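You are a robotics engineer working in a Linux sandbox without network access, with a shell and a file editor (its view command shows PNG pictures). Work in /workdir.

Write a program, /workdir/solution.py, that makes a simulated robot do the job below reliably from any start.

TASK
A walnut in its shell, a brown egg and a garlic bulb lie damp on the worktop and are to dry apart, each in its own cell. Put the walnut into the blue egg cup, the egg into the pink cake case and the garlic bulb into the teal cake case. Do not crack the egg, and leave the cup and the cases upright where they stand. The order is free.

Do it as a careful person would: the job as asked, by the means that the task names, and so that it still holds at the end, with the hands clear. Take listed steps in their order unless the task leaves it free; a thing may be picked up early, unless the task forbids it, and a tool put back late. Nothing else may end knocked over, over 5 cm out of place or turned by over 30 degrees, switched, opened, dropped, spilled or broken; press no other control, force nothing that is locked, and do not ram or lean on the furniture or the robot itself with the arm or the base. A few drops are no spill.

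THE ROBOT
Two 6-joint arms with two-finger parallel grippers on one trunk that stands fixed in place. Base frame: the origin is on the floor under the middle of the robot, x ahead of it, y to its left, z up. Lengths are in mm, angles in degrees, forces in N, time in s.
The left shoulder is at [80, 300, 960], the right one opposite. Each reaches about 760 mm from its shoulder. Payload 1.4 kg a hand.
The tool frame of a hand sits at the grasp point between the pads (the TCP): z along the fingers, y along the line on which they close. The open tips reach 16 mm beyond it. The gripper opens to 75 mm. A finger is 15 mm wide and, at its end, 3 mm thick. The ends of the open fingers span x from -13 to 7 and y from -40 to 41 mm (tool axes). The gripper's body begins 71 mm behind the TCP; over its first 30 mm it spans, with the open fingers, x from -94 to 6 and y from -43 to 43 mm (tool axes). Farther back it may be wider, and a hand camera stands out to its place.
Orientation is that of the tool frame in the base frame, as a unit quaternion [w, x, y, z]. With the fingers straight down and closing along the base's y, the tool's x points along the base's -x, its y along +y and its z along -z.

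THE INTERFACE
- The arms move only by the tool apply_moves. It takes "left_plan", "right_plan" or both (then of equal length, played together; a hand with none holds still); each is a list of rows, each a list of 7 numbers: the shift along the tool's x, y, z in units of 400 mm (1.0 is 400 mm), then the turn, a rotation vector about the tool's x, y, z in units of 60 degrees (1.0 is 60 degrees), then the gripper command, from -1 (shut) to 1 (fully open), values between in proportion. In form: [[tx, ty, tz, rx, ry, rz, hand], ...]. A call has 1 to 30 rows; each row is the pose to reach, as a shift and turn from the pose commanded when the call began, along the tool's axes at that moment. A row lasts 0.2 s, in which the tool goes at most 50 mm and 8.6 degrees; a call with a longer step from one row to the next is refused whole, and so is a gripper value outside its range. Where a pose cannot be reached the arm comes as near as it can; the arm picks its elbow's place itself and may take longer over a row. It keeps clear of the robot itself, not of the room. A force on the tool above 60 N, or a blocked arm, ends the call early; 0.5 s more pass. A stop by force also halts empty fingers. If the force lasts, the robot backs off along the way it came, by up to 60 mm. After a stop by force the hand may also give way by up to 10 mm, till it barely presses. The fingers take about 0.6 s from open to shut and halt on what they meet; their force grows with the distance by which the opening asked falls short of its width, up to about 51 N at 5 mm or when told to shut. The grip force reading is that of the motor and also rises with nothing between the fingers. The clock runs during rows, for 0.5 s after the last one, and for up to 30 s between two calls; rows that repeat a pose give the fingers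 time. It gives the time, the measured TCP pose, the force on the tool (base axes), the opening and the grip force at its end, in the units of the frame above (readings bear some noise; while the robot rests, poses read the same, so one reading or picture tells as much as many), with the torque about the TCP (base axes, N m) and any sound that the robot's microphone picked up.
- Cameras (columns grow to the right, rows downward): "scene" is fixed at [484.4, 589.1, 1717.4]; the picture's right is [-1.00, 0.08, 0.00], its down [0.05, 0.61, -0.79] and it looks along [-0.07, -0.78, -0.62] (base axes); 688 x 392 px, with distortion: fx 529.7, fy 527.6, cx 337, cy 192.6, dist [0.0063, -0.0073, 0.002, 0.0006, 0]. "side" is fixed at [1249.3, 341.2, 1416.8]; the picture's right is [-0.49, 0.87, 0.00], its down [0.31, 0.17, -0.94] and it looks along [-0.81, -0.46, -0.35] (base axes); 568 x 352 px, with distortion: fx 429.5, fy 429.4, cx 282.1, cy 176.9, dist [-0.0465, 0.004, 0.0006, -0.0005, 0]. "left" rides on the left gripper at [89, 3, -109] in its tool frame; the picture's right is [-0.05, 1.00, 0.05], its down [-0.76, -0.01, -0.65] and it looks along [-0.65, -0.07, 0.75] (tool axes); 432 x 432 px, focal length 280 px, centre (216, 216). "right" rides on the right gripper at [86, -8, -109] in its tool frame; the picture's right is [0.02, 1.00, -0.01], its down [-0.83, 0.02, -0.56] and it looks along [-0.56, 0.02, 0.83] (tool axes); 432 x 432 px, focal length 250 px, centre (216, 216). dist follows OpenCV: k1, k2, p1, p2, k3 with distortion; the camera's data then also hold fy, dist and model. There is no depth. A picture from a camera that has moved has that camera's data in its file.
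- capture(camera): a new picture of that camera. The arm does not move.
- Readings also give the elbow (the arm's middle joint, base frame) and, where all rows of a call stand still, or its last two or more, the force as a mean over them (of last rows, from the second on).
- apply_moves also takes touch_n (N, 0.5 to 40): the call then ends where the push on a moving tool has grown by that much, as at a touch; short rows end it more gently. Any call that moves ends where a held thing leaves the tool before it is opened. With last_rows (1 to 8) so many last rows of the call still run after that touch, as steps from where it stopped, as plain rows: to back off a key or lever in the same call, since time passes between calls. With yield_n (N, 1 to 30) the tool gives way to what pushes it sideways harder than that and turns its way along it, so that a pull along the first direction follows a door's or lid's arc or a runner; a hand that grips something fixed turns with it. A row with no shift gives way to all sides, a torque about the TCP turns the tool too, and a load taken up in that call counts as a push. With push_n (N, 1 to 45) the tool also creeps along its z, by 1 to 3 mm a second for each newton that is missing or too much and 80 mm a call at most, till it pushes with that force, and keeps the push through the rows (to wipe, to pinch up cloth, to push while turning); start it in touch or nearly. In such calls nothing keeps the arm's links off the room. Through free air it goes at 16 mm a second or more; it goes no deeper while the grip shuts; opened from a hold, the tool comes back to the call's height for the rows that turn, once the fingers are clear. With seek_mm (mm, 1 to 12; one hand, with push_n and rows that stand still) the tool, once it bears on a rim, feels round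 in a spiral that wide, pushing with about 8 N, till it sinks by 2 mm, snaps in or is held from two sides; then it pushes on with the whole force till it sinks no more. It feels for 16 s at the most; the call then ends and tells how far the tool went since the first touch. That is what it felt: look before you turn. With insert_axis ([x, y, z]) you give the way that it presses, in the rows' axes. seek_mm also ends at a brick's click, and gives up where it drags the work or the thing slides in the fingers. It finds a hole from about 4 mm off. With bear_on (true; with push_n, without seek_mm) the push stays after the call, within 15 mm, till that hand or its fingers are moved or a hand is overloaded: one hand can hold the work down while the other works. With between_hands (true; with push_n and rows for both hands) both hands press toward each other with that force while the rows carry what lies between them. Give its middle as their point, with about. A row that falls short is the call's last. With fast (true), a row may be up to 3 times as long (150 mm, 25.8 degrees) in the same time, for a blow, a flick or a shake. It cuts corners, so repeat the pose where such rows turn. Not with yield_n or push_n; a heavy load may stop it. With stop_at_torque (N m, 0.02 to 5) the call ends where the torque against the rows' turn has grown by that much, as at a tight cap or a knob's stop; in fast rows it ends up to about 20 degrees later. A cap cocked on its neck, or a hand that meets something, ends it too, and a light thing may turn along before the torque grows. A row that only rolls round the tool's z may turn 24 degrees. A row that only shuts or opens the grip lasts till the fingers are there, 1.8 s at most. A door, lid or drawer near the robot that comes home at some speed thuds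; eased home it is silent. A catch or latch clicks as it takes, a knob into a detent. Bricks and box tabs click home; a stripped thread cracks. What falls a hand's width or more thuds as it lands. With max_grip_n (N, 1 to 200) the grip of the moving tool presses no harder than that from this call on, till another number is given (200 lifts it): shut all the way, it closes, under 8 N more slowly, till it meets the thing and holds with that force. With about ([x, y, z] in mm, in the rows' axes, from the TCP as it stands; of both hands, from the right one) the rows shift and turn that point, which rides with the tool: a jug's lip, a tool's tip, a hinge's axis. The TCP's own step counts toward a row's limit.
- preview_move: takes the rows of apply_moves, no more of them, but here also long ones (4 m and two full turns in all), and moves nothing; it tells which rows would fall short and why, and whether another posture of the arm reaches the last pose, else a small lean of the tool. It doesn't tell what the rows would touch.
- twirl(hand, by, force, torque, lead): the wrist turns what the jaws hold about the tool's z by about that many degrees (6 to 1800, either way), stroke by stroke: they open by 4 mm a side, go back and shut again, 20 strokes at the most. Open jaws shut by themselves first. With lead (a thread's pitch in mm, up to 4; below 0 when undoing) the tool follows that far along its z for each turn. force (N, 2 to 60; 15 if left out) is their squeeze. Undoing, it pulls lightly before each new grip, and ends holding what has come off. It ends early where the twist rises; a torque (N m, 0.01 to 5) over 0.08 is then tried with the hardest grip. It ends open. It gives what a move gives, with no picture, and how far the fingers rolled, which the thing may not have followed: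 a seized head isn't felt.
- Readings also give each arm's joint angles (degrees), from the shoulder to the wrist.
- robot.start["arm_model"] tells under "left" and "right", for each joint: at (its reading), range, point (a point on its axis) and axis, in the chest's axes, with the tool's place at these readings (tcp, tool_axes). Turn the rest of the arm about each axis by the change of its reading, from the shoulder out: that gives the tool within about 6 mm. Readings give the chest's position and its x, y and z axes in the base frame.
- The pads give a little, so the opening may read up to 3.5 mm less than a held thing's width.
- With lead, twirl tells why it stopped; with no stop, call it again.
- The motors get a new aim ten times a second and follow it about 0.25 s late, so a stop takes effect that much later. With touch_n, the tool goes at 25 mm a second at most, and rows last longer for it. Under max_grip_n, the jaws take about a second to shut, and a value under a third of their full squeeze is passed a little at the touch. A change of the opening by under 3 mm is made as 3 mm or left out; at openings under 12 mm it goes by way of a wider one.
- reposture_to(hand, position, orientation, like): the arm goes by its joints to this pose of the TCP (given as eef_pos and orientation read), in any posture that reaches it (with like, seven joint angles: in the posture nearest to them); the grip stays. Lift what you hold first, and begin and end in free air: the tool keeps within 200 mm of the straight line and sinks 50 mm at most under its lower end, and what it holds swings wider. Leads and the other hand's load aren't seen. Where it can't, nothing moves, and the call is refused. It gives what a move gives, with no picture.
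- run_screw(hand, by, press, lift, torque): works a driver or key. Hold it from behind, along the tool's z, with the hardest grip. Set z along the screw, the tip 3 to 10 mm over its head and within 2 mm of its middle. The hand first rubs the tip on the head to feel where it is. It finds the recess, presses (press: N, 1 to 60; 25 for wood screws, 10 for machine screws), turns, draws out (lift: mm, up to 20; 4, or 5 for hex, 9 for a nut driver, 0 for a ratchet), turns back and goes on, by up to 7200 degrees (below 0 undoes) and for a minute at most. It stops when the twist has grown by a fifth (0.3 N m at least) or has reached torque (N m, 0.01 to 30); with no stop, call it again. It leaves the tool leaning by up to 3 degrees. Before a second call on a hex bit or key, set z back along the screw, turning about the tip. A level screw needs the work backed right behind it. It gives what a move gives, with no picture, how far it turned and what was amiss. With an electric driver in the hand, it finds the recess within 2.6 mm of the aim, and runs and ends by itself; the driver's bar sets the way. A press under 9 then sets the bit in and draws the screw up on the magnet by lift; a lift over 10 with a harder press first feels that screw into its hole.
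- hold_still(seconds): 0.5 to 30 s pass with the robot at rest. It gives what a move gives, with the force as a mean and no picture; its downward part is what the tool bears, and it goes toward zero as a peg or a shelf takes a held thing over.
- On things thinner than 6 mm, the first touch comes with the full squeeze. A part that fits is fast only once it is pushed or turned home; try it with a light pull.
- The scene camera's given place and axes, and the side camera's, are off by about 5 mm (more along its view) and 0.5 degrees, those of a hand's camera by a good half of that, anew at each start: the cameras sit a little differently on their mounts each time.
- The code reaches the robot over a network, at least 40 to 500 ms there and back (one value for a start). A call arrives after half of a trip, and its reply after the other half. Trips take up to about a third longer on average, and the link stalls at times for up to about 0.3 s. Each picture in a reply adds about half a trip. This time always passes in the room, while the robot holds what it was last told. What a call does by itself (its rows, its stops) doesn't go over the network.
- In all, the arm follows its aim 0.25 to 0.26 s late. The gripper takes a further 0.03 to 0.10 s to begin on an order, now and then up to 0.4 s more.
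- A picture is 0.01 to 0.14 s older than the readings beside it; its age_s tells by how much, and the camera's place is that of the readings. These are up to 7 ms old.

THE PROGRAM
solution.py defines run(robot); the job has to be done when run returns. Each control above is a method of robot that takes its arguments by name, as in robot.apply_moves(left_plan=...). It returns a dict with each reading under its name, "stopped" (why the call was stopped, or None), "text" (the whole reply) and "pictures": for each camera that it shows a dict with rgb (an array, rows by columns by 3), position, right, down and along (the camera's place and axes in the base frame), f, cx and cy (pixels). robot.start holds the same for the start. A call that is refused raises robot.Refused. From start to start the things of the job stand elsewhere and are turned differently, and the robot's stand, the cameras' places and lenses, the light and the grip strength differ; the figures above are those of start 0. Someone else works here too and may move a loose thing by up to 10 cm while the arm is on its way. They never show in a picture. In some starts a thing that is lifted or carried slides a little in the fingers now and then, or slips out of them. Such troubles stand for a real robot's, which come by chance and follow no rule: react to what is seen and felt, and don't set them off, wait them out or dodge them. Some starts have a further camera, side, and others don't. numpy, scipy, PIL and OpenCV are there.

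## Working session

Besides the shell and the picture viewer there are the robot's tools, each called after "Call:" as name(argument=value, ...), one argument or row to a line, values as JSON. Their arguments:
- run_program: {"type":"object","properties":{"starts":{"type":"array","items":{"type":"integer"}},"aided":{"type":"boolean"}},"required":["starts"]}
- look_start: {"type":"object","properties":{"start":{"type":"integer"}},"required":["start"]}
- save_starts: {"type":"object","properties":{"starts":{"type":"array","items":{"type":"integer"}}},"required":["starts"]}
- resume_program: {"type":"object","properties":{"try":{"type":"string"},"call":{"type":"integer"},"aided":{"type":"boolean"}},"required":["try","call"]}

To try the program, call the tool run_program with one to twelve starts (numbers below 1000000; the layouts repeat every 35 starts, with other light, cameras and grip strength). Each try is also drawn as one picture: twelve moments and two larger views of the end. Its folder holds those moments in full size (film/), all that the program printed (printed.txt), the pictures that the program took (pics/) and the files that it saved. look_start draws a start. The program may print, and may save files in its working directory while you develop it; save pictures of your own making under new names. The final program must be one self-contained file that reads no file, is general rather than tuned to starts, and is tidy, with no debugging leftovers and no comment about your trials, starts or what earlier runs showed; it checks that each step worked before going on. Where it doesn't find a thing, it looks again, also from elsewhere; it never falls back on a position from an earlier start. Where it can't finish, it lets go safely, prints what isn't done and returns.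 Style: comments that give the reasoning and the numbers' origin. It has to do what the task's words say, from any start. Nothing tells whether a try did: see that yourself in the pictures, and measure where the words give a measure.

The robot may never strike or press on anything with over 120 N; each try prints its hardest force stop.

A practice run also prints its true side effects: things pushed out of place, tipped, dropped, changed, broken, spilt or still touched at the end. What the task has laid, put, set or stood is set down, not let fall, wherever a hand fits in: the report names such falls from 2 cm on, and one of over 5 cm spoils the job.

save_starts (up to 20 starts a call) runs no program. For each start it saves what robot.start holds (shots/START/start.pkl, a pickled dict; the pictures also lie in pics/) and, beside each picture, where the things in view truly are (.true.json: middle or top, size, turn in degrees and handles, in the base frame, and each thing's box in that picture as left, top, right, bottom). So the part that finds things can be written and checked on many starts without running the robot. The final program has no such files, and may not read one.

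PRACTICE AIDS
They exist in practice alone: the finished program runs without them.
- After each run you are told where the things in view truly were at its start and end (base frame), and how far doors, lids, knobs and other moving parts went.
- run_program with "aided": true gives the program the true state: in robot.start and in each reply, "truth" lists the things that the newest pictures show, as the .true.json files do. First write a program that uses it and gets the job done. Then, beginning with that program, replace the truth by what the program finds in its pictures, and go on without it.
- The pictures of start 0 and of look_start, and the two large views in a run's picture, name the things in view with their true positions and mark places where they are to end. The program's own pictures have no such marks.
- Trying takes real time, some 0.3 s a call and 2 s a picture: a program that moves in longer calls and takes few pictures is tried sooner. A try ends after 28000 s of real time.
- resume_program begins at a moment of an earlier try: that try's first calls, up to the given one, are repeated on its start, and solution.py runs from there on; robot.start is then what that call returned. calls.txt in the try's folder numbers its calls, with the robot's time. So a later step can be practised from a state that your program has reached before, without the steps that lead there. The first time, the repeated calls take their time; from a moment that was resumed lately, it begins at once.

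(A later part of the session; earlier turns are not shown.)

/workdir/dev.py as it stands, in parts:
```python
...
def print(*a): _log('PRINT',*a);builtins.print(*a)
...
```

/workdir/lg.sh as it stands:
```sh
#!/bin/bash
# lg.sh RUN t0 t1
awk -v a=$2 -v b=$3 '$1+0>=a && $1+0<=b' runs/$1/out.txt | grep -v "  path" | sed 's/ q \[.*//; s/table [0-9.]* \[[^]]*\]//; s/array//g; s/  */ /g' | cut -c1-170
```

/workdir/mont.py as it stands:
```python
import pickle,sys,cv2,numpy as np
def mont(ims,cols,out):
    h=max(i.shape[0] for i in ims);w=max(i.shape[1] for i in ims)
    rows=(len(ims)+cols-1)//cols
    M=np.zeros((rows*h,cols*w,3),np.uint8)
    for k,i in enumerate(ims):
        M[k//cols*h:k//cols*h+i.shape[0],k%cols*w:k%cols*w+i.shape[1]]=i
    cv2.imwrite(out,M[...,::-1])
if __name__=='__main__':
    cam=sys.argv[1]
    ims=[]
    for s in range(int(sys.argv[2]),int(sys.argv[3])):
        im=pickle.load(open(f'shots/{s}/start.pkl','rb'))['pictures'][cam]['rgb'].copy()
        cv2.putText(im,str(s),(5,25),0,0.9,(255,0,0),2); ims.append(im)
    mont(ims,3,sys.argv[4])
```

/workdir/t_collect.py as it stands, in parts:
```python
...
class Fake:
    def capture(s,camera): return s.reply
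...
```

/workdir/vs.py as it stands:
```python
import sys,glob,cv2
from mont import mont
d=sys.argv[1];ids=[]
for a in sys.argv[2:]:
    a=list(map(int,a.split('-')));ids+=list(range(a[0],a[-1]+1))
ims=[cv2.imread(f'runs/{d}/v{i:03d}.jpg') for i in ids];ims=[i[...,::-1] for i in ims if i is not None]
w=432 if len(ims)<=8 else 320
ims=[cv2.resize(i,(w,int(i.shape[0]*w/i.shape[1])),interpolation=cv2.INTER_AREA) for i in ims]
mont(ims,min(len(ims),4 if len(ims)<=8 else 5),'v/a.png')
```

View /workdir/v/a.png

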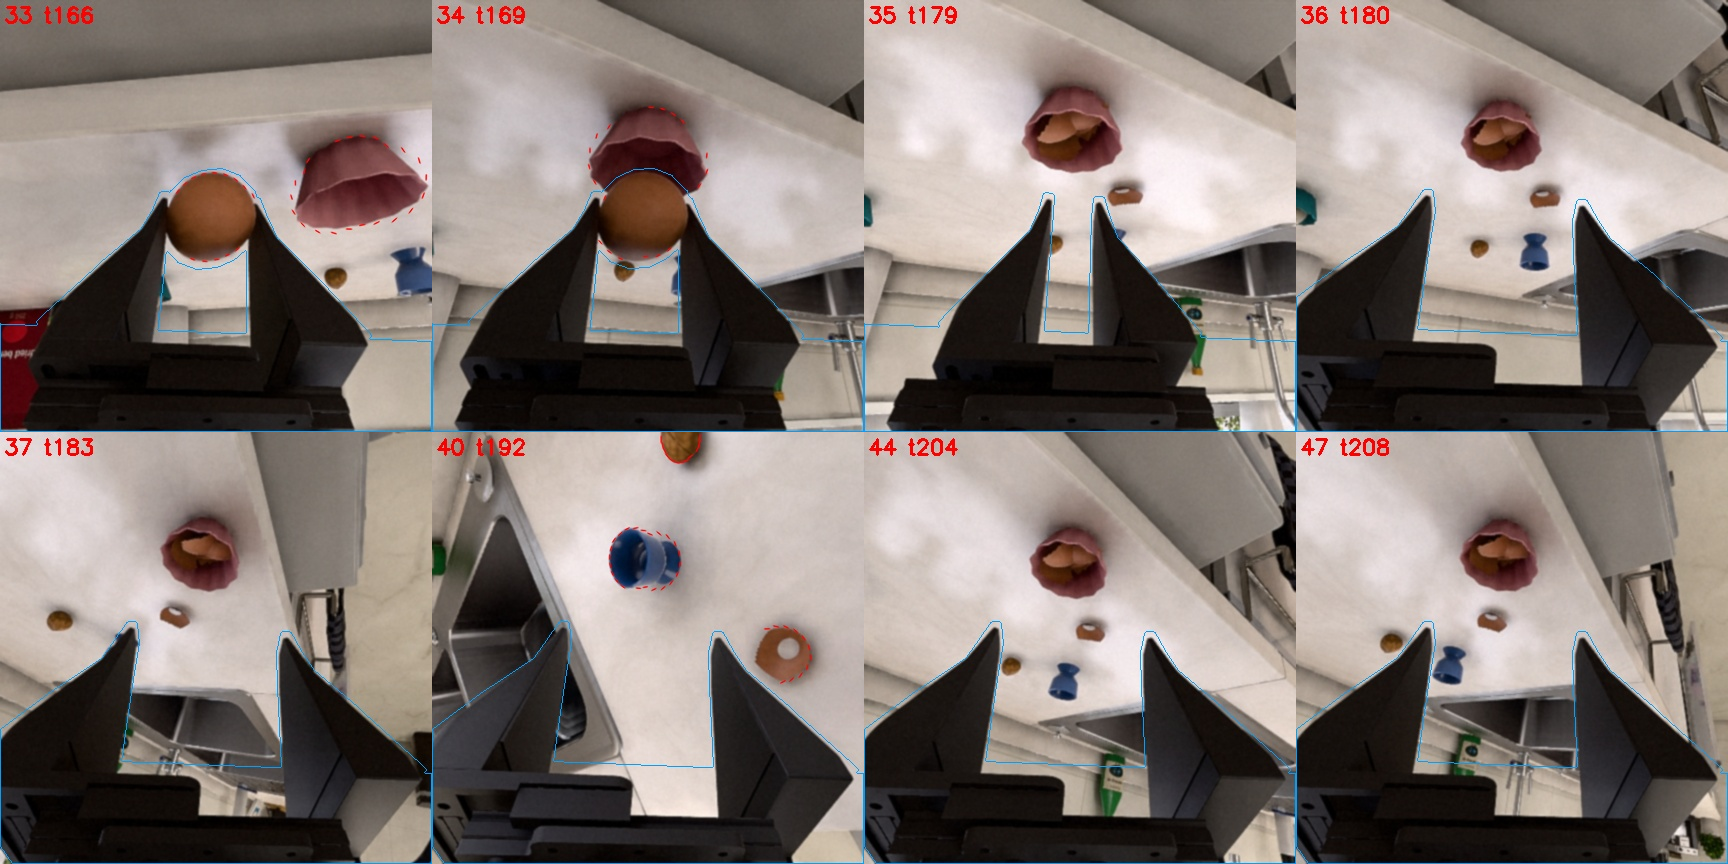

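```bash
cd /workdir && grep -n "" runs/019_start86/calls.txt | awk '{print}' | grep -E " 1(6[89]|7[0-4])\.[0-9]" | cut -c1-160; cp solution.py sol_dev_backup.py; cat > solution.py <<'E'
import numpy as np
def show(r):
    print(r.get('time'),r.get('right_eef_pos'),r.get('right_ft_force'),r.get('right_gripper_width'),r.get('right_gripper_force'),r.get('stopped'),[(t['name'],t.get('centre'),t.get('tilt')) for t in (r.get('truth') or []) if t['name'] in('egg','silicone cake case')])
def run(robot):
    show(robot.start)
    for k in range(3):
        show(robot.apply_moves(right_plan=[[0,0,0,0,0,0,-1]]))
    for k in range(3):
        show(robot.apply_moves(right_plan=[[0,0,-.01,0,0,0,-1]]))
E
```

```text
130:130 168.8 s apply_moves
131:131 169.1 s capture
132:132 170.6 s apply_moves
133:133 171.7 s apply_moves
134:134 172.8 s apply_moves
135:135 173.8 s apply_moves
```

Call:
resume_program(
  try="019_start86",
  call=133,
  aided=true,
)

```text
start 86: the program ran to its end; ended at 178 s after 6 calls; force stops 0; side effects: egg broken; bit~0/6 is still touched; picture: runs/020_start86/film.png
truly, at the start (base frame, mm): walnut middle [796.0, -49.0, 915.0], turned 3.0 degrees; egg cup middle [736.0, 15.0, 924.0], turned 175.0 degrees; egg middle [716.0, -125.0, 921.0], turned -41.0 degrees; silicone cake case middle [538.0, -129.0, 916.0], turned -150.0 degrees; garlic middle [586.0, -316.0, 920.0], turned -136.0 degrees; silicone cake case middle [789.0, -308.0, 916.0], turned 178.0 degrees; dishwasher start button middle [424.0, -383.0, 763.0], slid to -0.0 (shut 0.0, open 2.0); dishwasher program dial middle [411.0, -133.0, 769.0], turned to 0.0 degrees (shut 0.0, open 240.0); checked tea towel middle [450.0, 237.0, 591.0], its own corners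 [[451.0, 334.0, 345.0], [459.0, 141.0, 337.0], [459.0, 133.0, 521.0], [456.0, 331.0, 519.0]], 4% lying open; right sink cupboard door middle [519.0, 350.0, 492.0], turned to 0.0 degrees (shut 0.0, open 80.0); dishwasher door middle [459.0, -217.0, 459.0], turned to -0.0 degrees (shut 0.0, open 88.0)
truly, at the end (base frame, mm): walnut middle [799.0, -52.0, 915.0], turned 4.0 degrees; egg cup middle [736.0, 15.0, 924.0], turned 175.0 degrees; egg middle [13586.0, -364571.0, -59991.0], turned -6.0 degrees; silicone cake case middle [546.0, -129.0, 916.0], turned -127.0 degrees; garlic middle [785.0, -306.0, 924.0], turned -105.0 degrees; silicone cake case middle [788.0, -307.0, 916.0], turned 180.0 degrees; dishwasher program dial middle [411.0, -133.0, 769.0], turned to 0.0 degrees (shut 0.0, open 240.0); dishwasher start button middle [424.0, -383.0, 763.0], slid to -0.0 (shut 0.0, open 2.0)
truly, parts that move: dishwasher start button slides from 0 (shut) to 2 (open) mm: -0 at the start, -0 to -0 on the way, -0 at the end; dishwasher program dial turns from 0 (shut) to 240 (open) degrees: 0 at the start, 0 to 0 on the way, 0 at the end; right sink cupboard door turns from 0 (shut) to 80 (open) degrees: 0 at the start, 0 to 0 on the way, 0 at the end; dishwasher door turns from 0 (shut) to 88 (open) degrees: -0 at the start, -0 to -0 on the way, -0 at the end
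171.7 [539.9, -125.5, 945.5] [11.8, 2.4, 1.6] 42.4 15.2 None [('egg', [545.0, -128.0, 937.0], 29), ('silicone cake case', [541.0, -127.0, 919.0], 10), ('silicone cake case', [788.0, -307.0, 916.0], 0)]
172.9 [539.0, -126.6, 944.6] [-7.8, -3.6, -2.3] 24.8 0.1 stopped in row 1 (right hand): the held thing left the tool; the commanded pose is now the measured one [('egg', [13586.0, -364571.0, -59991.0], 29), ('silicone cake case', [546.0, -129.0, 916.0], 0), ('silicone cake case', [788.0, -307.0, 916.0], 0)]
173.8 [538.9, -126.3, 944.6] [-6.4, -2.9, -3.3] 9.7 0.0 None [('egg', [13586.0, -364571.0, -59991.0], 29), ('silicone cake case', [546.0, -129.0, 916.0], 0), ('silicone cake case', [788.0, -307.0, 916.0], 0)]
174.8 [539.0, -126.5, 944.8] [-2.4, -2.1, -0.4] 8.2 29.4 None [('egg', [13586.0, -364571.0, -59991.0], 29), ('silicone cake case', [546.0, -129.0, 916.0], 0), ('silicone cake case', [788.0, -307.0, 916.0], 0)]
175.8 [538.9, -126.5, 945.0] [-1.5, -0.4, -0.2] 8.2 29.6 None [('egg', [13586.0, -364571.0, -59991.0], 29), ('silicone cake case', [546.0, -129.0, 916.0], 0), ('silicone cake case', [788.0, -307.0, 916.0], 0)]
176.8 [537.9, -126.7, 945.0] [2.4, 0.5, 0.4] 8.2 29.4 None [('egg', [13586.0, -364571.0, -59991.0], 29), ('silicone cake case', [546.0, -129.0, 916.0], 0), ('silicone cake case', [788.0, -307.0, 916.0], 0)]
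177.8 [535.1, -127.9, 947.5] [3.5, 0.0, -1.1] 8.2 29.5 None [('egg', [13586.0, -364571.0, -59991.0], 29), ('silicone cake case', [546.0, -129.0, 916.0], 0), ('silicone cake case', [788.0, -307.0, 916.0], 0)]
```

```bash
cd /workdir && cat > solution.py <<'E'
import numpy as np
def show(r):
    print(r.get('time'),r.get('right_eef_pos'),r.get('right_ft_force'),r.get('right_gripper_width'),r.get('right_gripper_force'),r.get('stopped'),[(t['name'],t.get('centre'),t.get('tilt')) for t in (r.get('truth') or []) if t['name'] in('egg','silicone cake case')])
def run(robot):
    show(robot.start)
    for k in range(4):
        r=robot.capture(camera='right');show(r)
    print(r['text'])
E
```

```text
(no output)
```

Call:
resume_program(
  try="019_start86",
  call=133,
  aided=true,
)

```text
start 86: the program ran to its end; ended at 173 s after 4 calls; force stops 0; side effects: egg broken; picture: runs/021_start86/film.png
truly, at the start (base frame, mm): walnut middle [796.0, -49.0, 915.0], turned 3.0 degrees; egg cup middle [736.0, 15.0, 924.0], turned 175.0 degrees; egg middle [716.0, -125.0, 921.0], turned -41.0 degrees; silicone cake case middle [538.0, -129.0, 916.0], turned -150.0 degrees; garlic middle [586.0, -316.0, 920.0], turned -136.0 degrees; silicone cake case middle [789.0, -308.0, 916.0], turned 178.0 degrees; dishwasher start button middle [424.0, -383.0, 763.0], slid to -0.0 (shut 0.0, open 2.0); dishwasher program dial middle [411.0, -133.0, 769.0], turned to 0.0 degrees (shut 0.0, open 240.0); checked tea towel middle [450.0, 237.0, 591.0], its own corners [[451.0, 334.0, 345.0], [459.0, 141.0, 337.0], [459.0, 133.0, 521.0], [456.0, 331.0, 519.0]], 4% lying open; right sink cupboard door middle [519.0, 350.0, 492.0], turned to 0.0 degrees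 (shut 0.0, open 80.0); dishwasher door middle [459.0, -217.0, 459.0], turned to -0.0 degrees (shut 0.0, open 88.0)
truly, at the end (base frame, mm): walnut middle [799.0, -52.0, 915.0], turned 4.0 degrees; egg cup middle [736.0, 15.0, 924.0], turned 175.0 degrees; egg middle [13586.0, -364571.0, -59991.0], turned -6.0 degrees; silicone cake case middle [546.0, -129.0, 916.0], turned -127.0 degrees; garlic middle [785.0, -306.0, 924.0], turned -105.0 degrees; silicone cake case middle [788.0, -307.0, 916.0], turned 180.0 degrees; dishwasher program dial middle [411.0, -133.0, 769.0], turned to 0.0 degrees (shut 0.0, open 240.0); dishwasher power button middle [418.0, -33.0, 763.0], slid to -0.0 (shut 0.0, open 2.0); dishwasher start button middle [424.0, -383.0, 763.0], slid to -0.0 (shut 0.0, open 2.0)
truly, parts that move: dishwasher start button slides from 0 (shut) to 2 (open) mm: -0 at the start, -0 to -0 on the way, -0 at the end; dishwasher program dial turns from 0 (shut) to 240 (open) degrees: 0 at the start, 0 to 0 on the way, 0 at the end; right sink cupboard door turns from 0 (shut) to 80 (open) degrees: 0 at the start, 0 to 0 on the way, 0 at the end; dishwasher door turns from 0 (shut) to 88 (open) degrees: -0 at the start, -0 to -0 on the way, -0 at the end; dishwasher power button slides from 0 (shut) to 2 (open) mm: -0 at the start, -0 to -0 on the way, -0 at the end
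171.7 [539.9, -125.5, 945.5] [11.8, 2.4, 1.6] 42.4 15.2 None [('egg', [545.0, -128.0, 937.0], 29), ('silicone cake case', [541.0, -127.0, 919.0], 10), ('silicone cake case', [788.0, -307.0, 916.0], 0)]
None None None None None None [('egg', [13586.0, -364571.0, -59991.0], 29), ('silicone cake case', [546.0, -129.0, 916.0], 0), ('silicone cake case', [788.0, -307.0, 916.0], 0)]
None None None None None None [('egg', [13586.0, -364571.0, -59991.0], 29), ('silicone cake case', [546.0, -129.0, 916.0], 0), ('silicone cake case', [788.0, -307.0, 916.0], 0)]
None None None None None None [('egg', [13586.0, -364571.0, -59991.0], 29), ('silicone cake case', [546.0, -129.0, 916.0], 0), ('silicone cake case', [788.0, -307.0, 916.0], 0)]
None None None None None None [('egg', [13586.0, -364571.0, -59991.0], 29), ('silicone cake case', [546.0, -129.0, 916.0], 0), ('silicone cake case', [788.0, -307.0, 916.0], 0)]
taken
```

```bash
cd /workdir && cat > solution.py <<'E'
import numpy as np
def show(r):
    print(r.get('time'),r.get('right_eef_pos'),r.get('right_ft_force'),r.get('right_gripper_width'),r.get('right_gripper_force'),r.get('stopped'),[(t['name'][-4:],t.get('centre'),t.get('tilt')) for t in (r.get('truth') or []) if t['name'] in('egg','silicone cake case')][:2])
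def run(robot):
    show(robot.start)
    show(robot.apply_moves(right_plan=[[0,0,0,0,0,0,-1]]*10))
    for k in range(8):
        r=robot.apply_moves(right_plan=[list(np.array([1.5/400,1/400,5.8/400,-.5/60,-2.3/60,-.8/60,-5])/5)]);show(r)
        robot.capture(camera='right')
        if r['stopped']: break
E
```

```text
(no output)
```

Call:
resume_program(
  try="019_start86",
  call=132,
  aided=true,
)

```text
start 86: the program ran to its end; ended at 183 s after 13 calls; force stops 0; side effects: egg broken; picture: runs/022_start86/film.png
truly, at the start (base frame, mm): walnut middle [796.0, -49.0, 915.0], turned 3.0 degrees; egg cup middle [736.0, 15.0, 924.0], turned 175.0 degrees; egg middle [716.0, -125.0, 921.0], turned -41.0 degrees; silicone cake case middle [538.0, -129.0, 916.0], turned -150.0 degrees; garlic middle [586.0, -316.0, 920.0], turned -136.0 degrees; silicone cake case middle [789.0, -308.0, 916.0], turned 178.0 degrees; dishwasher start button middle [424.0, -383.0, 763.0], slid to -0.0 (shut 0.0, open 2.0); dishwasher program dial middle [411.0, -133.0, 769.0], turned to 0.0 degrees (shut 0.0, open 240.0); checked tea towel middle [450.0, 237.0, 591.0], its own corners [[451.0, 334.0, 345.0], [459.0, 141.0, 337.0], [459.0, 133.0, 521.0], [456.0, 331.0, 519.0]], 4% lying open; right sink cupboard door middle [519.0, 350.0, 492.0], turned to 0.0 degrees (shut 0.0, open 80.0); dishwasher door middle [459.0, -217.0, 459.0], turned to -0.0 degrees (shut 0.0, open 88.0)
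truly, at the end (base frame, mm): walnut middle [799.0, -52.0, 915.0], turned 4.0 degrees; egg cup middle [736.0, 15.0, 924.0], turned 175.0 degrees; egg middle [13585.0, -364571.0, -59991.0], turned -6.0 degrees; silicone cake case middle [537.0, -130.0, 916.0], turned -149.0 degrees; garlic middle [785.0, -306.0, 924.0], turned -105.0 degrees; silicone cake case middle [788.0, -307.0, 916.0], turned 180.0 degrees; dishwasher program dial middle [411.0, -133.0, 769.0], turned to 0.0 degrees (shut 0.0, open 240.0); dishwasher start button middle [424.0, -383.0, 763.0], slid to -0.0 (shut 0.0, open 2.0)
truly, parts that move: dishwasher start button slides from 0 (shut) to 2 (open) mm: -0 at the start, -0 to -0 on the way, -0 at the end; dishwasher program dial turns from 0 (shut) to 240 (open) degrees: 0 at the start, 0 to 0 on the way, 0 at the end; right sink cupboard door turns from 0 (shut) to 80 (open) degrees: 0 at the start, 0 to 0 on the way, 0 at the end; dishwasher door turns from 0 (shut) to 88 (open) degrees: -0 at the start, -0 to -0 on the way, -0 at the end
170.6 [535.1, -128.4, 958.9] [-2.8, -2.7, -1.4] 42.4 15.2 None [('egg', [540.0, -131.0, 951.0], 31), ('case', [538.0, -129.0, 916.0], 0)]
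173.4 [535.1, -128.4, 958.9] [-4.3, -2.1, -1.9] 42.4 15.3 None [('egg', [540.0, -131.0, 951.0], 31), ('case', [538.0, -129.0, 916.0], 0)]
174.4 [538.6, -126.4, 960.1] [6.3, 2.2, 2.6] 42.4 16.4 None [('egg', [544.0, -129.0, 952.0], 30), ('case', [538.0, -129.0, 916.0], 0)]
175.8 [539.5, -126.2, 957.9] [1.8, 0.7, 0.8] 42.4 15.7 None [('egg', [545.0, -128.0, 951.0], 30), ('case', [538.0, -129.0, 916.0], 0)]
177.2 [539.1, -125.4, 950.7] [3.5, 0.4, 1.0] 42.4 16.3 None [('egg', [544.0, -127.0, 943.0], 30), ('case', [538.0, -129.0, 916.0], 0)]
178.6 [539.1, -125.5, 947.3] [4.4, 1.4, 1.0] 42.4 16.0 None [('egg', [545.0, -127.0, 940.0], 30), ('case', [540.0, -129.0, 918.0], 6)]
180.0 [539.7, -125.1, 945.8] [5.6, 1.9, 1.0] 42.4 15.7 None [('egg', [545.0, -127.0, 938.0], 29), ('case', [541.0, -127.0, 919.0], 10)]
181.9 [540.1, -124.9, 945.1] [1.8, 0.8, 1.4] 27.9 0.1 stopped in row 1 (right hand): the held thing left the tool; the commanded pose is now the measured one [('egg', [13585.0, -364571.0, -59991.0], 29), ('case', [537.0, -130.0, 916.0], 0)]
```

```bash
cd /workdir && cp sol_dev_backup.py solution.py; grep -n "REL" runs/019_*/out.txt | cut -c1-150; echo; t=$(grep "REL egg" runs/019_start15/out.txt | cut -d' ' -f1); ./lg.sh 019_start15 $((t-12)) $((t+8)); t=$(grep "REL walnut" runs/019_start13/out.txt | cut -d' ' -f1); ./lg.sh 019_start13 $((t-12)) $((t+8))
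```

```text
runs/019_start101/out.txt:65:78 REL garlic true [-2.2  0.4 46. ] est-true [ 2.3  0.6 -0.1] first-true [ 1.9  0.6 -0.6]
runs/019_start101/out.txt:121:133 REL walnut true [-1.4 -0.  62. ] est-true [ 2.1  0.7 -1.2] first-true [-4.   0.8  0.8]
runs/019_start101/out.txt:227:233 REL egg true [ 2.9 -0.7 41. ] est-true [-3.3  0.3  3.5] first-true [0.7 0.2 1.6]
runs/019_start13/out.txt:35:30 REL garlic true [ 3.2 -1.6 45. ] est-true [-3.7  0.6 -0.9] first-true [-3.7  0.6 -0.8]
runs/019_start13/out.txt:71:71 REL walnut true [ 9.3 -1.5 60. ] est-true [-8.9  1.   5.1] first-true [-7.9  1.1  4.9]
runs/019_start13/out.txt:107:108 REL egg true [-1.   0.1 44. ] est-true [-0.8  0.5 -1.2] first-true [-7.   0.7  1.3]
runs/019_start136/out.txt:65:77 REL garlic true [-2.2  0.5 43. ] est-true [ 1.7 -0.3  0.9] first-true [ 2.1 -0.4  1.1]
runs/019_start136/out.txt:125:138 REL egg true [ 5.1 -0.3 42. ] est-true [-6.1  0.9  2.8] first-true [-0.6  0.9  3.1]
runs/019_start136/out.txt:161:177 REL walnut true [ 4.2  1.5 57. ] est-true [-5.2 -1.2  1.2] first-true [ 1.  -1.4  2.8]
runs/019_start15/out.txt:37:38 REL garlic true [-3.2  1.7 48. ] est-true [ 2.4 -1.4 -0.4] first-true [ 2.3 -1.4 -0.2]
runs/019_start15/out.txt:73:79 REL walnut true [-2.8  0.4 63. ] est-true [ 3.1  0.2 -2.1] first-true [ 2.   0.1 -2.9]
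runs/019_start15/out.txt:109:124 REL egg true [ 3.4  1.2 47. ] est-true [-3.2 -0.2 -1. ] first-true [-3.  -0.2 -1.7]
runs/019_start17/out.txt:59:69 REL walnut true [ 5.6  3.2 57. ] est-true [-7.  -2.4  0.6] first-true [-6.4 -2.4  0.4]
runs/019_start17/out.txt:95:105 REL garlic true [ 0.5 -1.9 38. ] est-true [-1.6  1.3  0.7] first-true [-1.   1.3  0.1]
runs/019_start17/out.txt:131:143 REL egg true [ 2.1 -0.6 51. ] est-true [-2.   0.2 -0.9] first-true [-2.2  0.2 -1. ]
runs/019_start18/out.txt:35:33 REL walnut true [-1.3  0.4 64. ] est-true [ 1.  -0.9 -3.2] first-true [-0.6 -0.9 -3.3]
runs/019_start18/out.txt:71:64 REL garlic true [-1.  0. 46.] est-true [ 0.1 -0.3 -1.6] first-true [-0.4 -0.3 -2.4]
runs/019_start18/out.txt:107:101 REL egg true [ 7.8  0.8 46. ] est-true [-7.1 -1.1 -1.9] first-true [-3.8 -1.2 -0.7]
runs/019_start19/out.txt:35:37 REL garlic true [ 0.2 -2.  47. ] est-true [-1.7  0.7 -6.3] first-true [-2.7  0.6 -3.9]
runs/019_start19/out.txt:95:114 REL egg true [ 2.2  0.4 36. ] est-true [-2.3 -0.2  0.5] first-true [-2.9 -0.2  0.4]
runs/019_start19/out.txt:155:198 REL walnut true [ 6.3  0.3 67. ] est-true [-5.8  0.4 -1.5] first-true [-5.8  0.4 -2. ]
runs/019_start20/out.txt:59:84 REL garlic true [-5.7 -3.5 44. ] est-true [4.1 3.7 0.4] first-true [ 2.9  3.4 -0.8]
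runs/019_start20/out.txt:95:119 REL walnut true [ 3.5  1.9 63. ] est-true [-2.8 -0.5  0. ] first-true [-2.4 -0.5 -2.8]
runs/019_start20/out.txt:131:155 REL egg true [ 2.1 -1.9 44. ] est-true [-2.6  2.7 -0.4] first-true [-2.8  2.7  0.9]
runs/019_start66/out.txt:60:75 REL garlic true [-1.9 -0.5 45. ] est-true [1.  0.  0.3] first-true [0.9 0.  0.3]
runs/019_start66/out.txt:96:112 REL egg true [ 1.7 -1.5 47. ] est-true [-3.2  0.8  0.5] first-true [-0.4  0.9 -0.4]
runs/019_start86/out.txt:82:126 REL garlic true [-0.  4. 38.] est-true [-2.2 -1.2  3.3] first-true [-2.4 -0.3  8.3]

114 settle err [-3. -0.8 -1.7] Fz 0.9 egg@692,-133,29/2
114 load [-0.8 -0. 6.7] 40.6
114 VIEW 29 right ...... 
114 PLAN release pink case right r 457 [ 1.3 28. -0.1 43.1 0.1] slope 0 w 47.6 strain [0.] gaps [31.3 2.5]
114 carry [10 11 11 12 12 12 12 13 22 38 44 43 35] 0.1s
117 travel err [ 75.6 18.4 -28.2] egg@582,-167,27/16
117 load [-0.4 -0. 5.5] 40.6
117 VIEW 30 right ...... 
117 PLAN release pink case right r 457 [-0.1 30.4 0. 44. 0.1] slope 0 w 47.6 strain [0.] gaps [31.3 2.5]
117 carry [17 23 30 36 40 41 43 46 47 45 42 39 36] 0.1s
119 travel err [-1.4 -1.9 -6.1] egg@506,-187,49/22
119 load [-0.4 -0. 5.6] 40.6
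119 VIEW 31 right ...p.. 
119 PLAN release pink case right r 457 [-1.6 28.6 -0.1 43.9 0. ] slope 0 w 47.6 strain [0.] gaps [31.2 2.5]
120 settle err [-0.7 -1.1 -1.2] Fz 0.8 egg@507,-184,50/21
124 settle err [-0.1 0.9 2.1] Fz -1.3 egg@507,-182,47/21
124 REL egg true [ 3.4 1.2 47. ] est-true [-3.2 -0.2 -1. ] first-true [-3. -0.2 -1.7]
125 fingers (47.6,) 47.5 0.0 tcp [ 500.3 -184.1 50.3] egg@501,-189,28/18 case@498,-189,15/0
126 fingers (44.3,) 44.5 0.2 tcp [ 500.3 -184.1 50.3] egg@501,-188,27/19
128 settle err [ 2.6 0.9 -5.5] Fz -0.7 egg@501,-188,28/18
128 VIEW 32 right ...... 
128 FILLED right egg True 1.0
131 VIEW 33 scene ...... 
131 FILLED scene garlic True 0.89
131 FILLED scene walnut True 0.67
131 FILLED scene egg True 0.89
131 VIEW 34 side ...... 
131 FILLED side garlic True 0.89
131 FILLED side walnut True 1.0
131 FILLED side egg True 1.0
131 END
59 settle err [-2.1 -1.7 -4.6] Fz 0.7 lnut@645,-76,20/1
59 load [-0.8 0. 5.9] 26.9
59 VIEW 19 right ...... 
59 PLAN release blue cup right r 609 [-3.3 42.9 0.1 62.9 0.1] slope 0 w 33.9 strain [0.] gaps [50.2 2.5]
59 carry [ 7 13 13 13 13 13 13 17 34 52 62 64 61] 0.1s
60 travel err [ 131.3 -165. -59.5] lnut@644,-77,15/1
60 load [2.2 0. 3.2] 26.9
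60 VIEW 20 right ...... 
60 PLAN release blue cup right r 609 [ 2.8 44.4 0. 62.8 0.1] slope 0 w 33.9 strain [0.] gaps [50.2 2.5]
60 carry [ 1 11 13 13 13 13 13 17 34 51 62 64 61] 0.1s
63 travel err [ 1.7 -1.9 -7.4] lnut@521,93,61/4 cup@512,88,24/0
63 load [2.2 0. 3.2] 26.9
63 VIEW 21 right ...... 
63 PLAN release blue cup right r 609 [ 2.8 44.4 0. 62.8 0.1] slope 0 w 33.9 strain [0.] gaps [50.2 2.5]
63 settle err [ 1.7 -1.7 -2.9] Fz 3.5 
71 settle err [0.7 0. 2.4] Fz 0.5 lnut@521,94,60/4 cup@513,89,24/0
71 REL walnut true [ 9.3 -1.5 60. ] est-true [-8.9 1. 5.1] first-true [-7.9 1.1 4.9]
72 fingers (33.9,) 33.8 0.0 tcp [516.1 96.2 63.8] lnut@513,97,37/35 cup@514,96,24/0
73 fingers (30.599999999999998,) 31.6 4.2 tcp [516.2 96.4 64. ] lnut@514,97,38/35 cup@513,97,24/0
76 settle err [-3.1 -1.6 -0.8] Fz 4.0 lnut@506,92,37/35 cup@505,91,24/0
76 VIEW 22 right ...... 
76 FILLED right walnut True 1.0
76 PLAN look pink case right r 432 [ 0.3 28. -26.3 15. 0. 126.9] slope 12 w 75.0 strain [0.] gaps [107. 88.4]
79 VIEW 23 right ...p.. 
79 PLAN look egg right r 658 [ 0.9 36.1 -89.8 15. 0. 122.7] slope 36 w 75.0 strain [-0.] gaps [82.2 78.7]
```

```bash
cd /workdir && grep -n "PRINT" runs/019_start101/out.txt; t=$(grep "egg moved" runs/019_start101/out.txt | head -1| cut -d' ' -f1); ./lg.sh 019_start101 $((t-22)) $((t+75))
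```

```text
85:97 PRINT Setback: the egg moved as the hand came down.
141:151 PRINT Setback: the egg moved as the hand came down.
163:169 PRINT Setback: the egg moved as the hand came down.
78 settle err [0.4 0.8 0. ] Fz -3.6 rlic@599,-442,46/1
78 REL garlic true [-2.2 0.4 46. ] est-true [ 2.3 0.6 -0.1] first-true [ 1.9 0.6 -0.6]
78 fingers (47.9,) 47.9 0.0 tcp [ 589.2 -443.5 48.4] rlic@599,-442,23/0
80 fingers (44.699999999999996,) 44.9 0.0 tcp [ 589.8 -443.4 47.6] 
83 settle err [-0.8 0.5 -3.4] Fz -6.0 
83 VIEW 19 right ...... 
83 FILLED right garlic True 1.0
83 PLAN look pink case right r 398 [ 0.4 28. -22.5 15. 0. 125.8] slope 10 w 75.0 strain [0.] gaps [107.3 87.8]
85 VIEW 20 right w.ep.. 
85 PLAN look egg right r 521 [ -0.2 28.1 -40.6 7.2 0. 125.1] slope 18 w 75.0 strain [0.] gaps [103.8 79. ]
87 VIEW 21 right ..ep.. 
87 PLAN grasp egg right r 520 [ 18.6 21. -24.1 -1. 0. 6. 11. ] slope 8 w 43.1 strain [-0.] gaps [ 4.1 60.9]
89 VIEW 22 right ..e... {'egg': ([ 584.3, -238. ])} 
89 PLAN grasp egg right r 528 [ 19.7 23.1 -23.1 -1. 0. 6. 11. ] slope 9 w 42.3 strain [0.] gaps [ 4. 61.2]
90 VIEW 23 right ..e... 
90 PLAN grasp egg right r 528 [ 19.7 22.4 -24.3 -1. 0. 6. 11. ] slope 9 w 42.2 strain [0.] gaps [ 4. 61.2]
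90 settle err [-1.2 -6.3 0.4] Fz 3.2 
93 settle err [-1.8 1.7 -2.8] Fz -2.4 
93 VIEW 24 right ..e... 
97 settle err [ 0.4 -1. -0.3] Fz 2.6 
97 VIEW 25 right ..e... {'egg': ([ 579.8, -247.9])} 
97 PRINT Setback: the egg moved as the hand came down.
101 settle err [-3.9 3.4 -3.3] Fz -3.3 
103 VIEW 26 scene wbep.. 
103 FILLED scene garlic True 0.89
103 VIEW 27 side wbep.. 
103 FILLED side garlic True 0.89
103 PLAN look blue cup right r 553 [ 0.1 28.2 -65.1 14.8 0. 122.1] slope 25 w 75.0 strain [0.] gaps [100.6 78.9]
108 VIEW 28 right .b.... 
108 PLAN look walnut right r 569 [ 1.2 28.5 -66.3 11.5 0. 123.5] slope 26 w 75.0 strain [0.] gaps [91.6 90.6]
110 VIEW 29 right w..... 
110 PLAN grasp walnut right r 569 [-13.8 32.6 4.2 -0.8 0. 8. 11. ] slope 2 w 30.8 strain [0.] gaps [ 3. 46.4]
113 VIEW 30 right w..... 
113 PLAN grasp walnut right r 570 [-18.4 33.1 3.9 -0.9 0. 8.1 11. ] slope 2 w 30.4 strain [0.] gaps [ 3. 55.1]
115 settle err [ 1.7 -2.9 6.6] Fz 2.3 
117 settle err [-2.5 -1.8 3.1] Fz -2.4 
117 VIEW 31 right w..... 
118 settle err [-1.1 -0.1 3. ] Fz -2.4 
118 VIEW 32 right w..... 
120 settle err [-0.4 -1.5 -0.5] Fz -2.0 
122 fingers (0,) 29.7 14.2 tcp [ 591.2 -108.8 20.4] lnut@605,-107,15/33
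125 settle err [1.8 0.6 1.3] Fz -2.3 lnut@603,-108,27/33
125 load [-4.2 0. 9.8] 29.7
125 VIEW 33 right ...... 
125 PLAN release blue cup right r 553 [ 2.5 33.8 -0.1 62.2 0. ] slope 0 w 36.7 strain [0.] gaps [50.7 2.5]
125 carry [13 13 11 11 11 11 11 11 20 41 60 64 60] 0.2s
128 travel err [ 33.6 -84.7 -53.9] lnut@499,2,20/31
128 load [-6. 0. 13.1] 29.7
128 VIEW 34 right .b.... 
128 PLAN release blue cup right r 553 [-0.6 33.3 0.1 60.2 0. ] slope 0 w 36.7 strain [0.] gaps [50.6 2.5]
128 carry [ 4 9 11 16 26 35 44 53 59 63 64 62 58] 0.2s
130 travel err [ 1.4 -1.8 5. ] lnut@466,82,79/30
130 load [-6.1 0. 12.7] 29.7
130 VIEW 35 right .b.... 
130 PLAN release blue cup right r 553 [-3.7 33.4 -0. 60.7 0. ] slope 0 w 36.7 strain [-0.] gaps [50.8 2.5]
132 settle err [ 0.2 -0.3 2.4] Fz 4.7 lnut@464,84,71/30
133 settle err [0.5 0.6 0.4] Fz 2.5 lnut@464,85,62/30
133 REL walnut true [-1.4 -0. 62. ] est-true [ 2.1 0.7 -1.2] first-true [-4. 0.8 0.8]
134 fingers (36.7,) 36.8 0.0 tcp [450.6 76.3 68.3] lnut@466,87,38/30
136 fingers (33.599999999999994,) 33.8 0.3 tcp [450.8 76.8 65.8] 
138 settle err [-0.6 -0.3 3.1] Fz -4.8 
138 VIEW 36 right ...... 
138 FILLED right walnut True 1.0
138 PLAN look pink case right r 400 [ 0.1 28. -33.7 13.4 0. 123. ] slope 15 w 75.0 strain [0.] gaps [100.5 83.6]
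140 VIEW 37 right ..ep.. 
140 PLAN look egg right r 522 [ -0. 28.1 -41. 8.1 0. 122.4] slope 18 w 75.0 strain [0.] gaps [101.6 77.4]
142 VIEW 38 right ..ep.. 
142 PLAN grasp egg right r 522 [ 17.3 21.6 -26.4 -1. 0. 6. 11. ] slope 9 w 41.7 strain [0.] gaps [ 3.9 60.4]
144 VIEW 39 right ..e... {'egg': ([ 584.5, -240.2])} 
144 PLAN grasp egg right r 528 [ 21.1 23.5 -22.2 -0.9 0. 6. 11. ] slope 9 w 41.9 strain [0.] gaps [ 4.1 60.7]
145 VIEW 40 right ..e... 
145 PLAN grasp egg right r 528 [ 18.9 22.6 -26.3 -1. 0. 6. 11. ] slope 10 w 41.7 strain [0.] gaps [ 3.8 60. ]
147 settle err [-0.7 -0. 2.5] Fz -2.8 
149 settle err [-1.6 -1.2 0.1] Fz 1.9 
149 VIEW 41 right ..e... 
151 settle err [-1.5 1. 0.3] Fz 3.7 
151 VIEW 42 right ..e... {'egg': ([ 580.4, -250.7])} 
151 PRINT Setback: the egg moved as the hand came down.
154 settle err [-4.3 3.1 -2.9] Fz -5.0 
156 VIEW 43 scene ..ep.. 
156 FILLED scene garlic True 0.89
156 FILLED scene walnut True 1.0
156 VIEW 44 side ..ep.. 
156 FILLED side garlic True 0.89
156 FILLED side walnut True 1.0
156 PLAN look pink case right r 400 [ 0.3 28. -28.9 14.9 0. 126.2] slope 13 w 75.0 strain [0.] gaps [105.5 87.3]
159 VIEW 45 right ..ep.. 
159 PLAN look egg right r 522 [ -0.1 28. -46.7 15. 0. 126.8] slope 20 w 75.0 strain [0.] gaps [106.4 81.6]
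161 VIEW 46 right ..ep.. 
161 PLAN grasp egg right r 522 [ 18.4 21.5 -25.7 -0.9 0. 6. 11. ] slope 9 w 41.6 strain [-0.] gaps [ 4. 60.8]
163 VIEW 47 right ..e... {'egg': ([ 585.1, -238.5])} 
163 PLAN grasp egg right r 529 [ 18.6 23.1 -24.2 -1.1 0. 6. 11. ] slope 9 w 42.2 strain [0.] gaps [ 3.8 60.3]
164 VIEW 48 right ..e... 
164 PLAN grasp egg right r 528 [ 19. 22.7 -25.7 -1. 0. 6. 11. ] slope 10 w 42.0 strain [0.] gaps [ 3.7 60. ]
166 settle err [-1.5 -0.6 6. ] Fz -1.8 
168 settle err [-3.6 -0.5 -1. ] Fz -1.6 
168 VIEW 49 right ..e... 
169 settle err [-1.5 -0.5 -2.4] Fz 1.2 
169 VIEW 50 right ..e... {'egg': ([ 579.6, -251.8])} 
169 PRINT Setback: the egg moved as the hand came down.
172 settle err [-4.4 1.7 -4.6] Fz 2.2 
```

```bash
cd /workdir && grep "VIEW" runs/019_start101/out.txt | grep right | sed 's/array//' | cut -c1-130 | head -60; python - <<'E'
import pickle,numpy as np
s,L=pickle.load(open('runs/019_start101/log.pkl','rb'))
for t in s['truth'][:6]: print({k:t[k] for k in t if k in('name','centre','size','turn','foot_top_z')})
E
python vs.py 019_start101 20-25 38 39
```

```text
10 VIEW 5 right .b.... table 918.5 [ 0.   0.3  0.3  1.5  1.7 -1.3]  
16 VIEW 6 right w..... table 914.0 [ 0.3  0.2  0.3  2.8  1.5 -2. ]  
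19 VIEW 7 right w..... table 913.8 [ 0.4  0.2  0.2  3.1  1.6 -1.8]  
23 VIEW 8 right w..... table 913.2 [ 0.4 -0.   0.1  3.7  1.6 -1.5]  
25 VIEW 9 right w..... table 913.1 [ 0.   0.1  0.2  3.7  1.2 -2. ]  
41 VIEW 10 right ...... table 913.1 [ 0.   0.1  0.2  3.7  1.2 -2. ]  
55 VIEW 11 right ..e.gt table 913.5 [ 0.3  0.3  0.2  3.   1.5 -1.9] {'walnut': ([ 595.6, -113.9])} 
57 VIEW 12 right ..e.gt table 914.5 [ 0.2  0.2  0.1  2.7  1.  -1.4]  
59 VIEW 13 right ..e.gt table 914.7 [ 0.4  0.1  0.1  2.4  0.8 -1.4]  
62 VIEW 14 right ..e.gt table 914.4 [ 0.3  0.2  0.2  2.4  0.7 -1.4]  
64 VIEW 15 right ..e.gt table 914.0 [ 0.3  0.2  0.3  2.3  0.7 -1.5]  
70 VIEW 16 right ..e... table 914.1 [ 0.3  0.2  0.2  2.3  0.8 -1.5]  
71 VIEW 17 right ...... table 914.1 [ 0.3  0.2  0.2  2.3  0.8 -1.5]  
73 VIEW 18 right .....t table 914.2 [ 0.4  0.1  0.6  2.3  0.8 -1.3]  
83 VIEW 19 right ...... table 914.2 [ 0.4  0.1  0.6  2.3  0.8 -1.3]  
85 VIEW 20 right w.ep.. table 915.4 [ 0.3 -0.1  0.3  2.4  1.  -1.4]  
87 VIEW 21 right ..ep.. table 915.2 [ 0.6  0.   0.4  2.5  1.  -1.5]  
89 VIEW 22 right ..e... table 915.3 [ 0.5  0.1  0.5  2.5  0.9 -1.5] {'egg': ([ 584.3, -238. ])} 
90 VIEW 23 right ..e... table 915.3 [ 0.4  0.2  0.5  2.5  0.9 -1.5]  
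93 VIEW 24 right ..e... table 915.4 [ 0.4  0.2  0.5  2.5  0.9 -1.5]  
97 VIEW 25 right ..e... table 915.3 [ 0.5  0.1  0.4  2.5  0.9 -1.5] {'egg': ([ 579.8, -247.9])} 
108 VIEW 28 right .b.... table 916.1 [ 0.3  0.1  0.3  2.5  1.1 -1.4]  
110 VIEW 29 right w..... table 916.2 [ 0.3  0.1  0.4  2.4  1.1 -1.4]  
113 VIEW 30 right w..... table 916.3 [ 0.2  0.2  0.3  2.5  1.1 -1.3]  
117 VIEW 31 right w..... table 916.2 [-0.   0.2  0.3  2.5  1.3 -1.4]  
118 VIEW 32 right w..... table 916.1 [-0.1  0.3  0.3  2.4  1.3 -1.5]  
125 VIEW 33 right ...... table 916.1 [-0.1  0.3  0.3  2.4  1.3 -1.5]  
128 VIEW 34 right .b.... table 916.1 [ 0.1  0.2  0.2  2.3  0.8 -1.6]  
130 VIEW 35 right .b.... table 915.9 [ 0.   0.3  0.2  2.4  0.7 -1.6]  
138 VIEW 36 right ...... table 915.9 [ 0.   0.3  0.2  2.4  0.7 -1.6]  
140 VIEW 37 right ..ep.. table 915.7 [ 0.2  0.1  0.2  2.3  0.6 -1.7]  
142 VIEW 38 right ..ep.. table 915.7 [ 0.3  0.2  0.1  2.3  0.6 -1.7]  
144 VIEW 39 right ..e... table 915.7 [ 0.2  0.3  0.3  2.3  0.3 -1.7] {'egg': ([ 584.5, -240.2])} 
145 VIEW 40 right ..e... table 915.6 [ 0.   0.3  0.3  2.3  0.2 -1.7]  
149 VIEW 41 right ..e... table 915.6 [ 0.3  0.3  0.3  2.4  0.2 -1.7]  
151 VIEW 42 right ..e... table 915.6 [ 0.2  0.3  0.2  2.4  0.2 -1.7] {'egg': ([ 580.4, -250.7])} 
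159 VIEW 45 right ..ep.. table 915.4 [ 0.   0.1  0.2  2.3  0.7 -1.7]  
161 VIEW 46 right ..ep.. table 915.3 [ 0.4  0.3  0.   2.3  0.6 -1.6]  
163 VIEW 47 right ..e... table 915.3 [ 0.2  0.4  0.3  2.3  0.4 -1.7] {'egg': ([ 585.1, -238.5])} 
164 VIEW 48 right ..e... table 915.3 [ 0.2  0.4  0.3  2.3  0.4 -1.7]  
168 VIEW 49 right ..e... table 915.3 [ 0.2  0.4  0.3  2.4  0.4 -1.7]  
169 VIEW 50 right ..e... table 915.3 [ 0.2  0.4  0.1  2.4  0.4 -1.7] {'egg': ([ 579.6, -251.8])} 
177 VIEW 53 right ..ep.. table 915.2 [ 0.1  0.1  0.1  2.3  0.7 -1.6]  
179 VIEW 54 right ..ep.. table 915.2 [ 0.3  0.3  0.   2.3  0.7 -1.6]  
181 VIEW 55 right ..e... table 915.2 [ 0.2  0.4  0.3  2.4  0.5 -1.6] {'egg': ([ 584.3, -240.4])} 
182 VIEW 56 right ..e... table 915.2 [ 0.1  0.5  0.3  2.4  0.5 -1.6]  
186 VIEW 57 right ..e... table 915.2 [ 0.2  0.5  0.3  2.4  0.5 -1.6]  
188 VIEW 58 right ..e... table 915.4 [ 0.6  0.2 -0.1  2.5  0.5 -1.6]  
197 VIEW 59 right ...... table 915.4 [ 0.6  0.2 -0.1  2.5  0.5 -1.6]  
206 VIEW 60 right ..ep.. table 915.3 [ 0.1  0.2 -0.   2.5  0.8 -1.6] {'egg': ([ 571.5, -253.3])} 
209 VIEW 61 right ..ep.. table 915.3 [ 0.4  0.3 -0.2  2.5  0.7 -1.6]  
211 VIEW 62 right ..e... table 915.4 [ 0.3  0.4 -0.2  2.5  0.6 -1.5]  
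215 VIEW 63 right ..e... table 915.4 [ 0.3  0.4 -0.2  2.5  0.6 -1.5]  
217 VIEW 64 right ..e... table 915.5 [ 0.3  0.4 -0.2  2.5  0.6 -1.5]  
224 VIEW 65 right ...... table 915.5 [ 0.3  0.4 -0.2  2.5  0.6 -1.5]  
226 VIEW 66 right ...p.. table 915.4 [ 0.2  0.4 -0.1  2.4  0.7 -1.5]  
229 VIEW 67 right ...p.. table 915.3 [ 0.2  0.3  0.   2.4  0.8 -1.5]  
237 VIEW 68 right ...... table 915.3 [ 0.2  0.3  0.   2.4  0.8 -1.5]  
{'name': 'walnut', 'centre': [768.0, -69.0, 932.0], 'size': [34.0, 29.0, 29.0], 'foot_top_z': [918.0, 947.0]}
{'name': 'egg cup', 'centre': [465.0, 86.0, 942.0], 'size': [48.0, 48.0, 48.0], 'foot_top_z': [918.0, 966.0]}
{'name': 'egg', 'centre': [586.0, -250.0, 938.0], 'size': [54.0, 41.0, 40.0], 'foot_top_z': [918.0, 958.0]}
{'name': 'silicone cake case', 'centre': [456.0, -205.0, 933.0], 'size': [63.0, 63.0, 30.0], 'foot_top_z': [918.0, 948.0]}
{'name': 'garlic', 'centre': [485.0, -404.0, 937.0], 'size': [42.0, 40.0, 38.0], 'foot_top_z': [918.0, 956.0]}
{'name': 'silicone cake case', 'centre': [601.0, -443.0, 933.0], 'size': [63.0, 63.0, 30.0], 'foot_top_z': [918.0, 948.0]}
```

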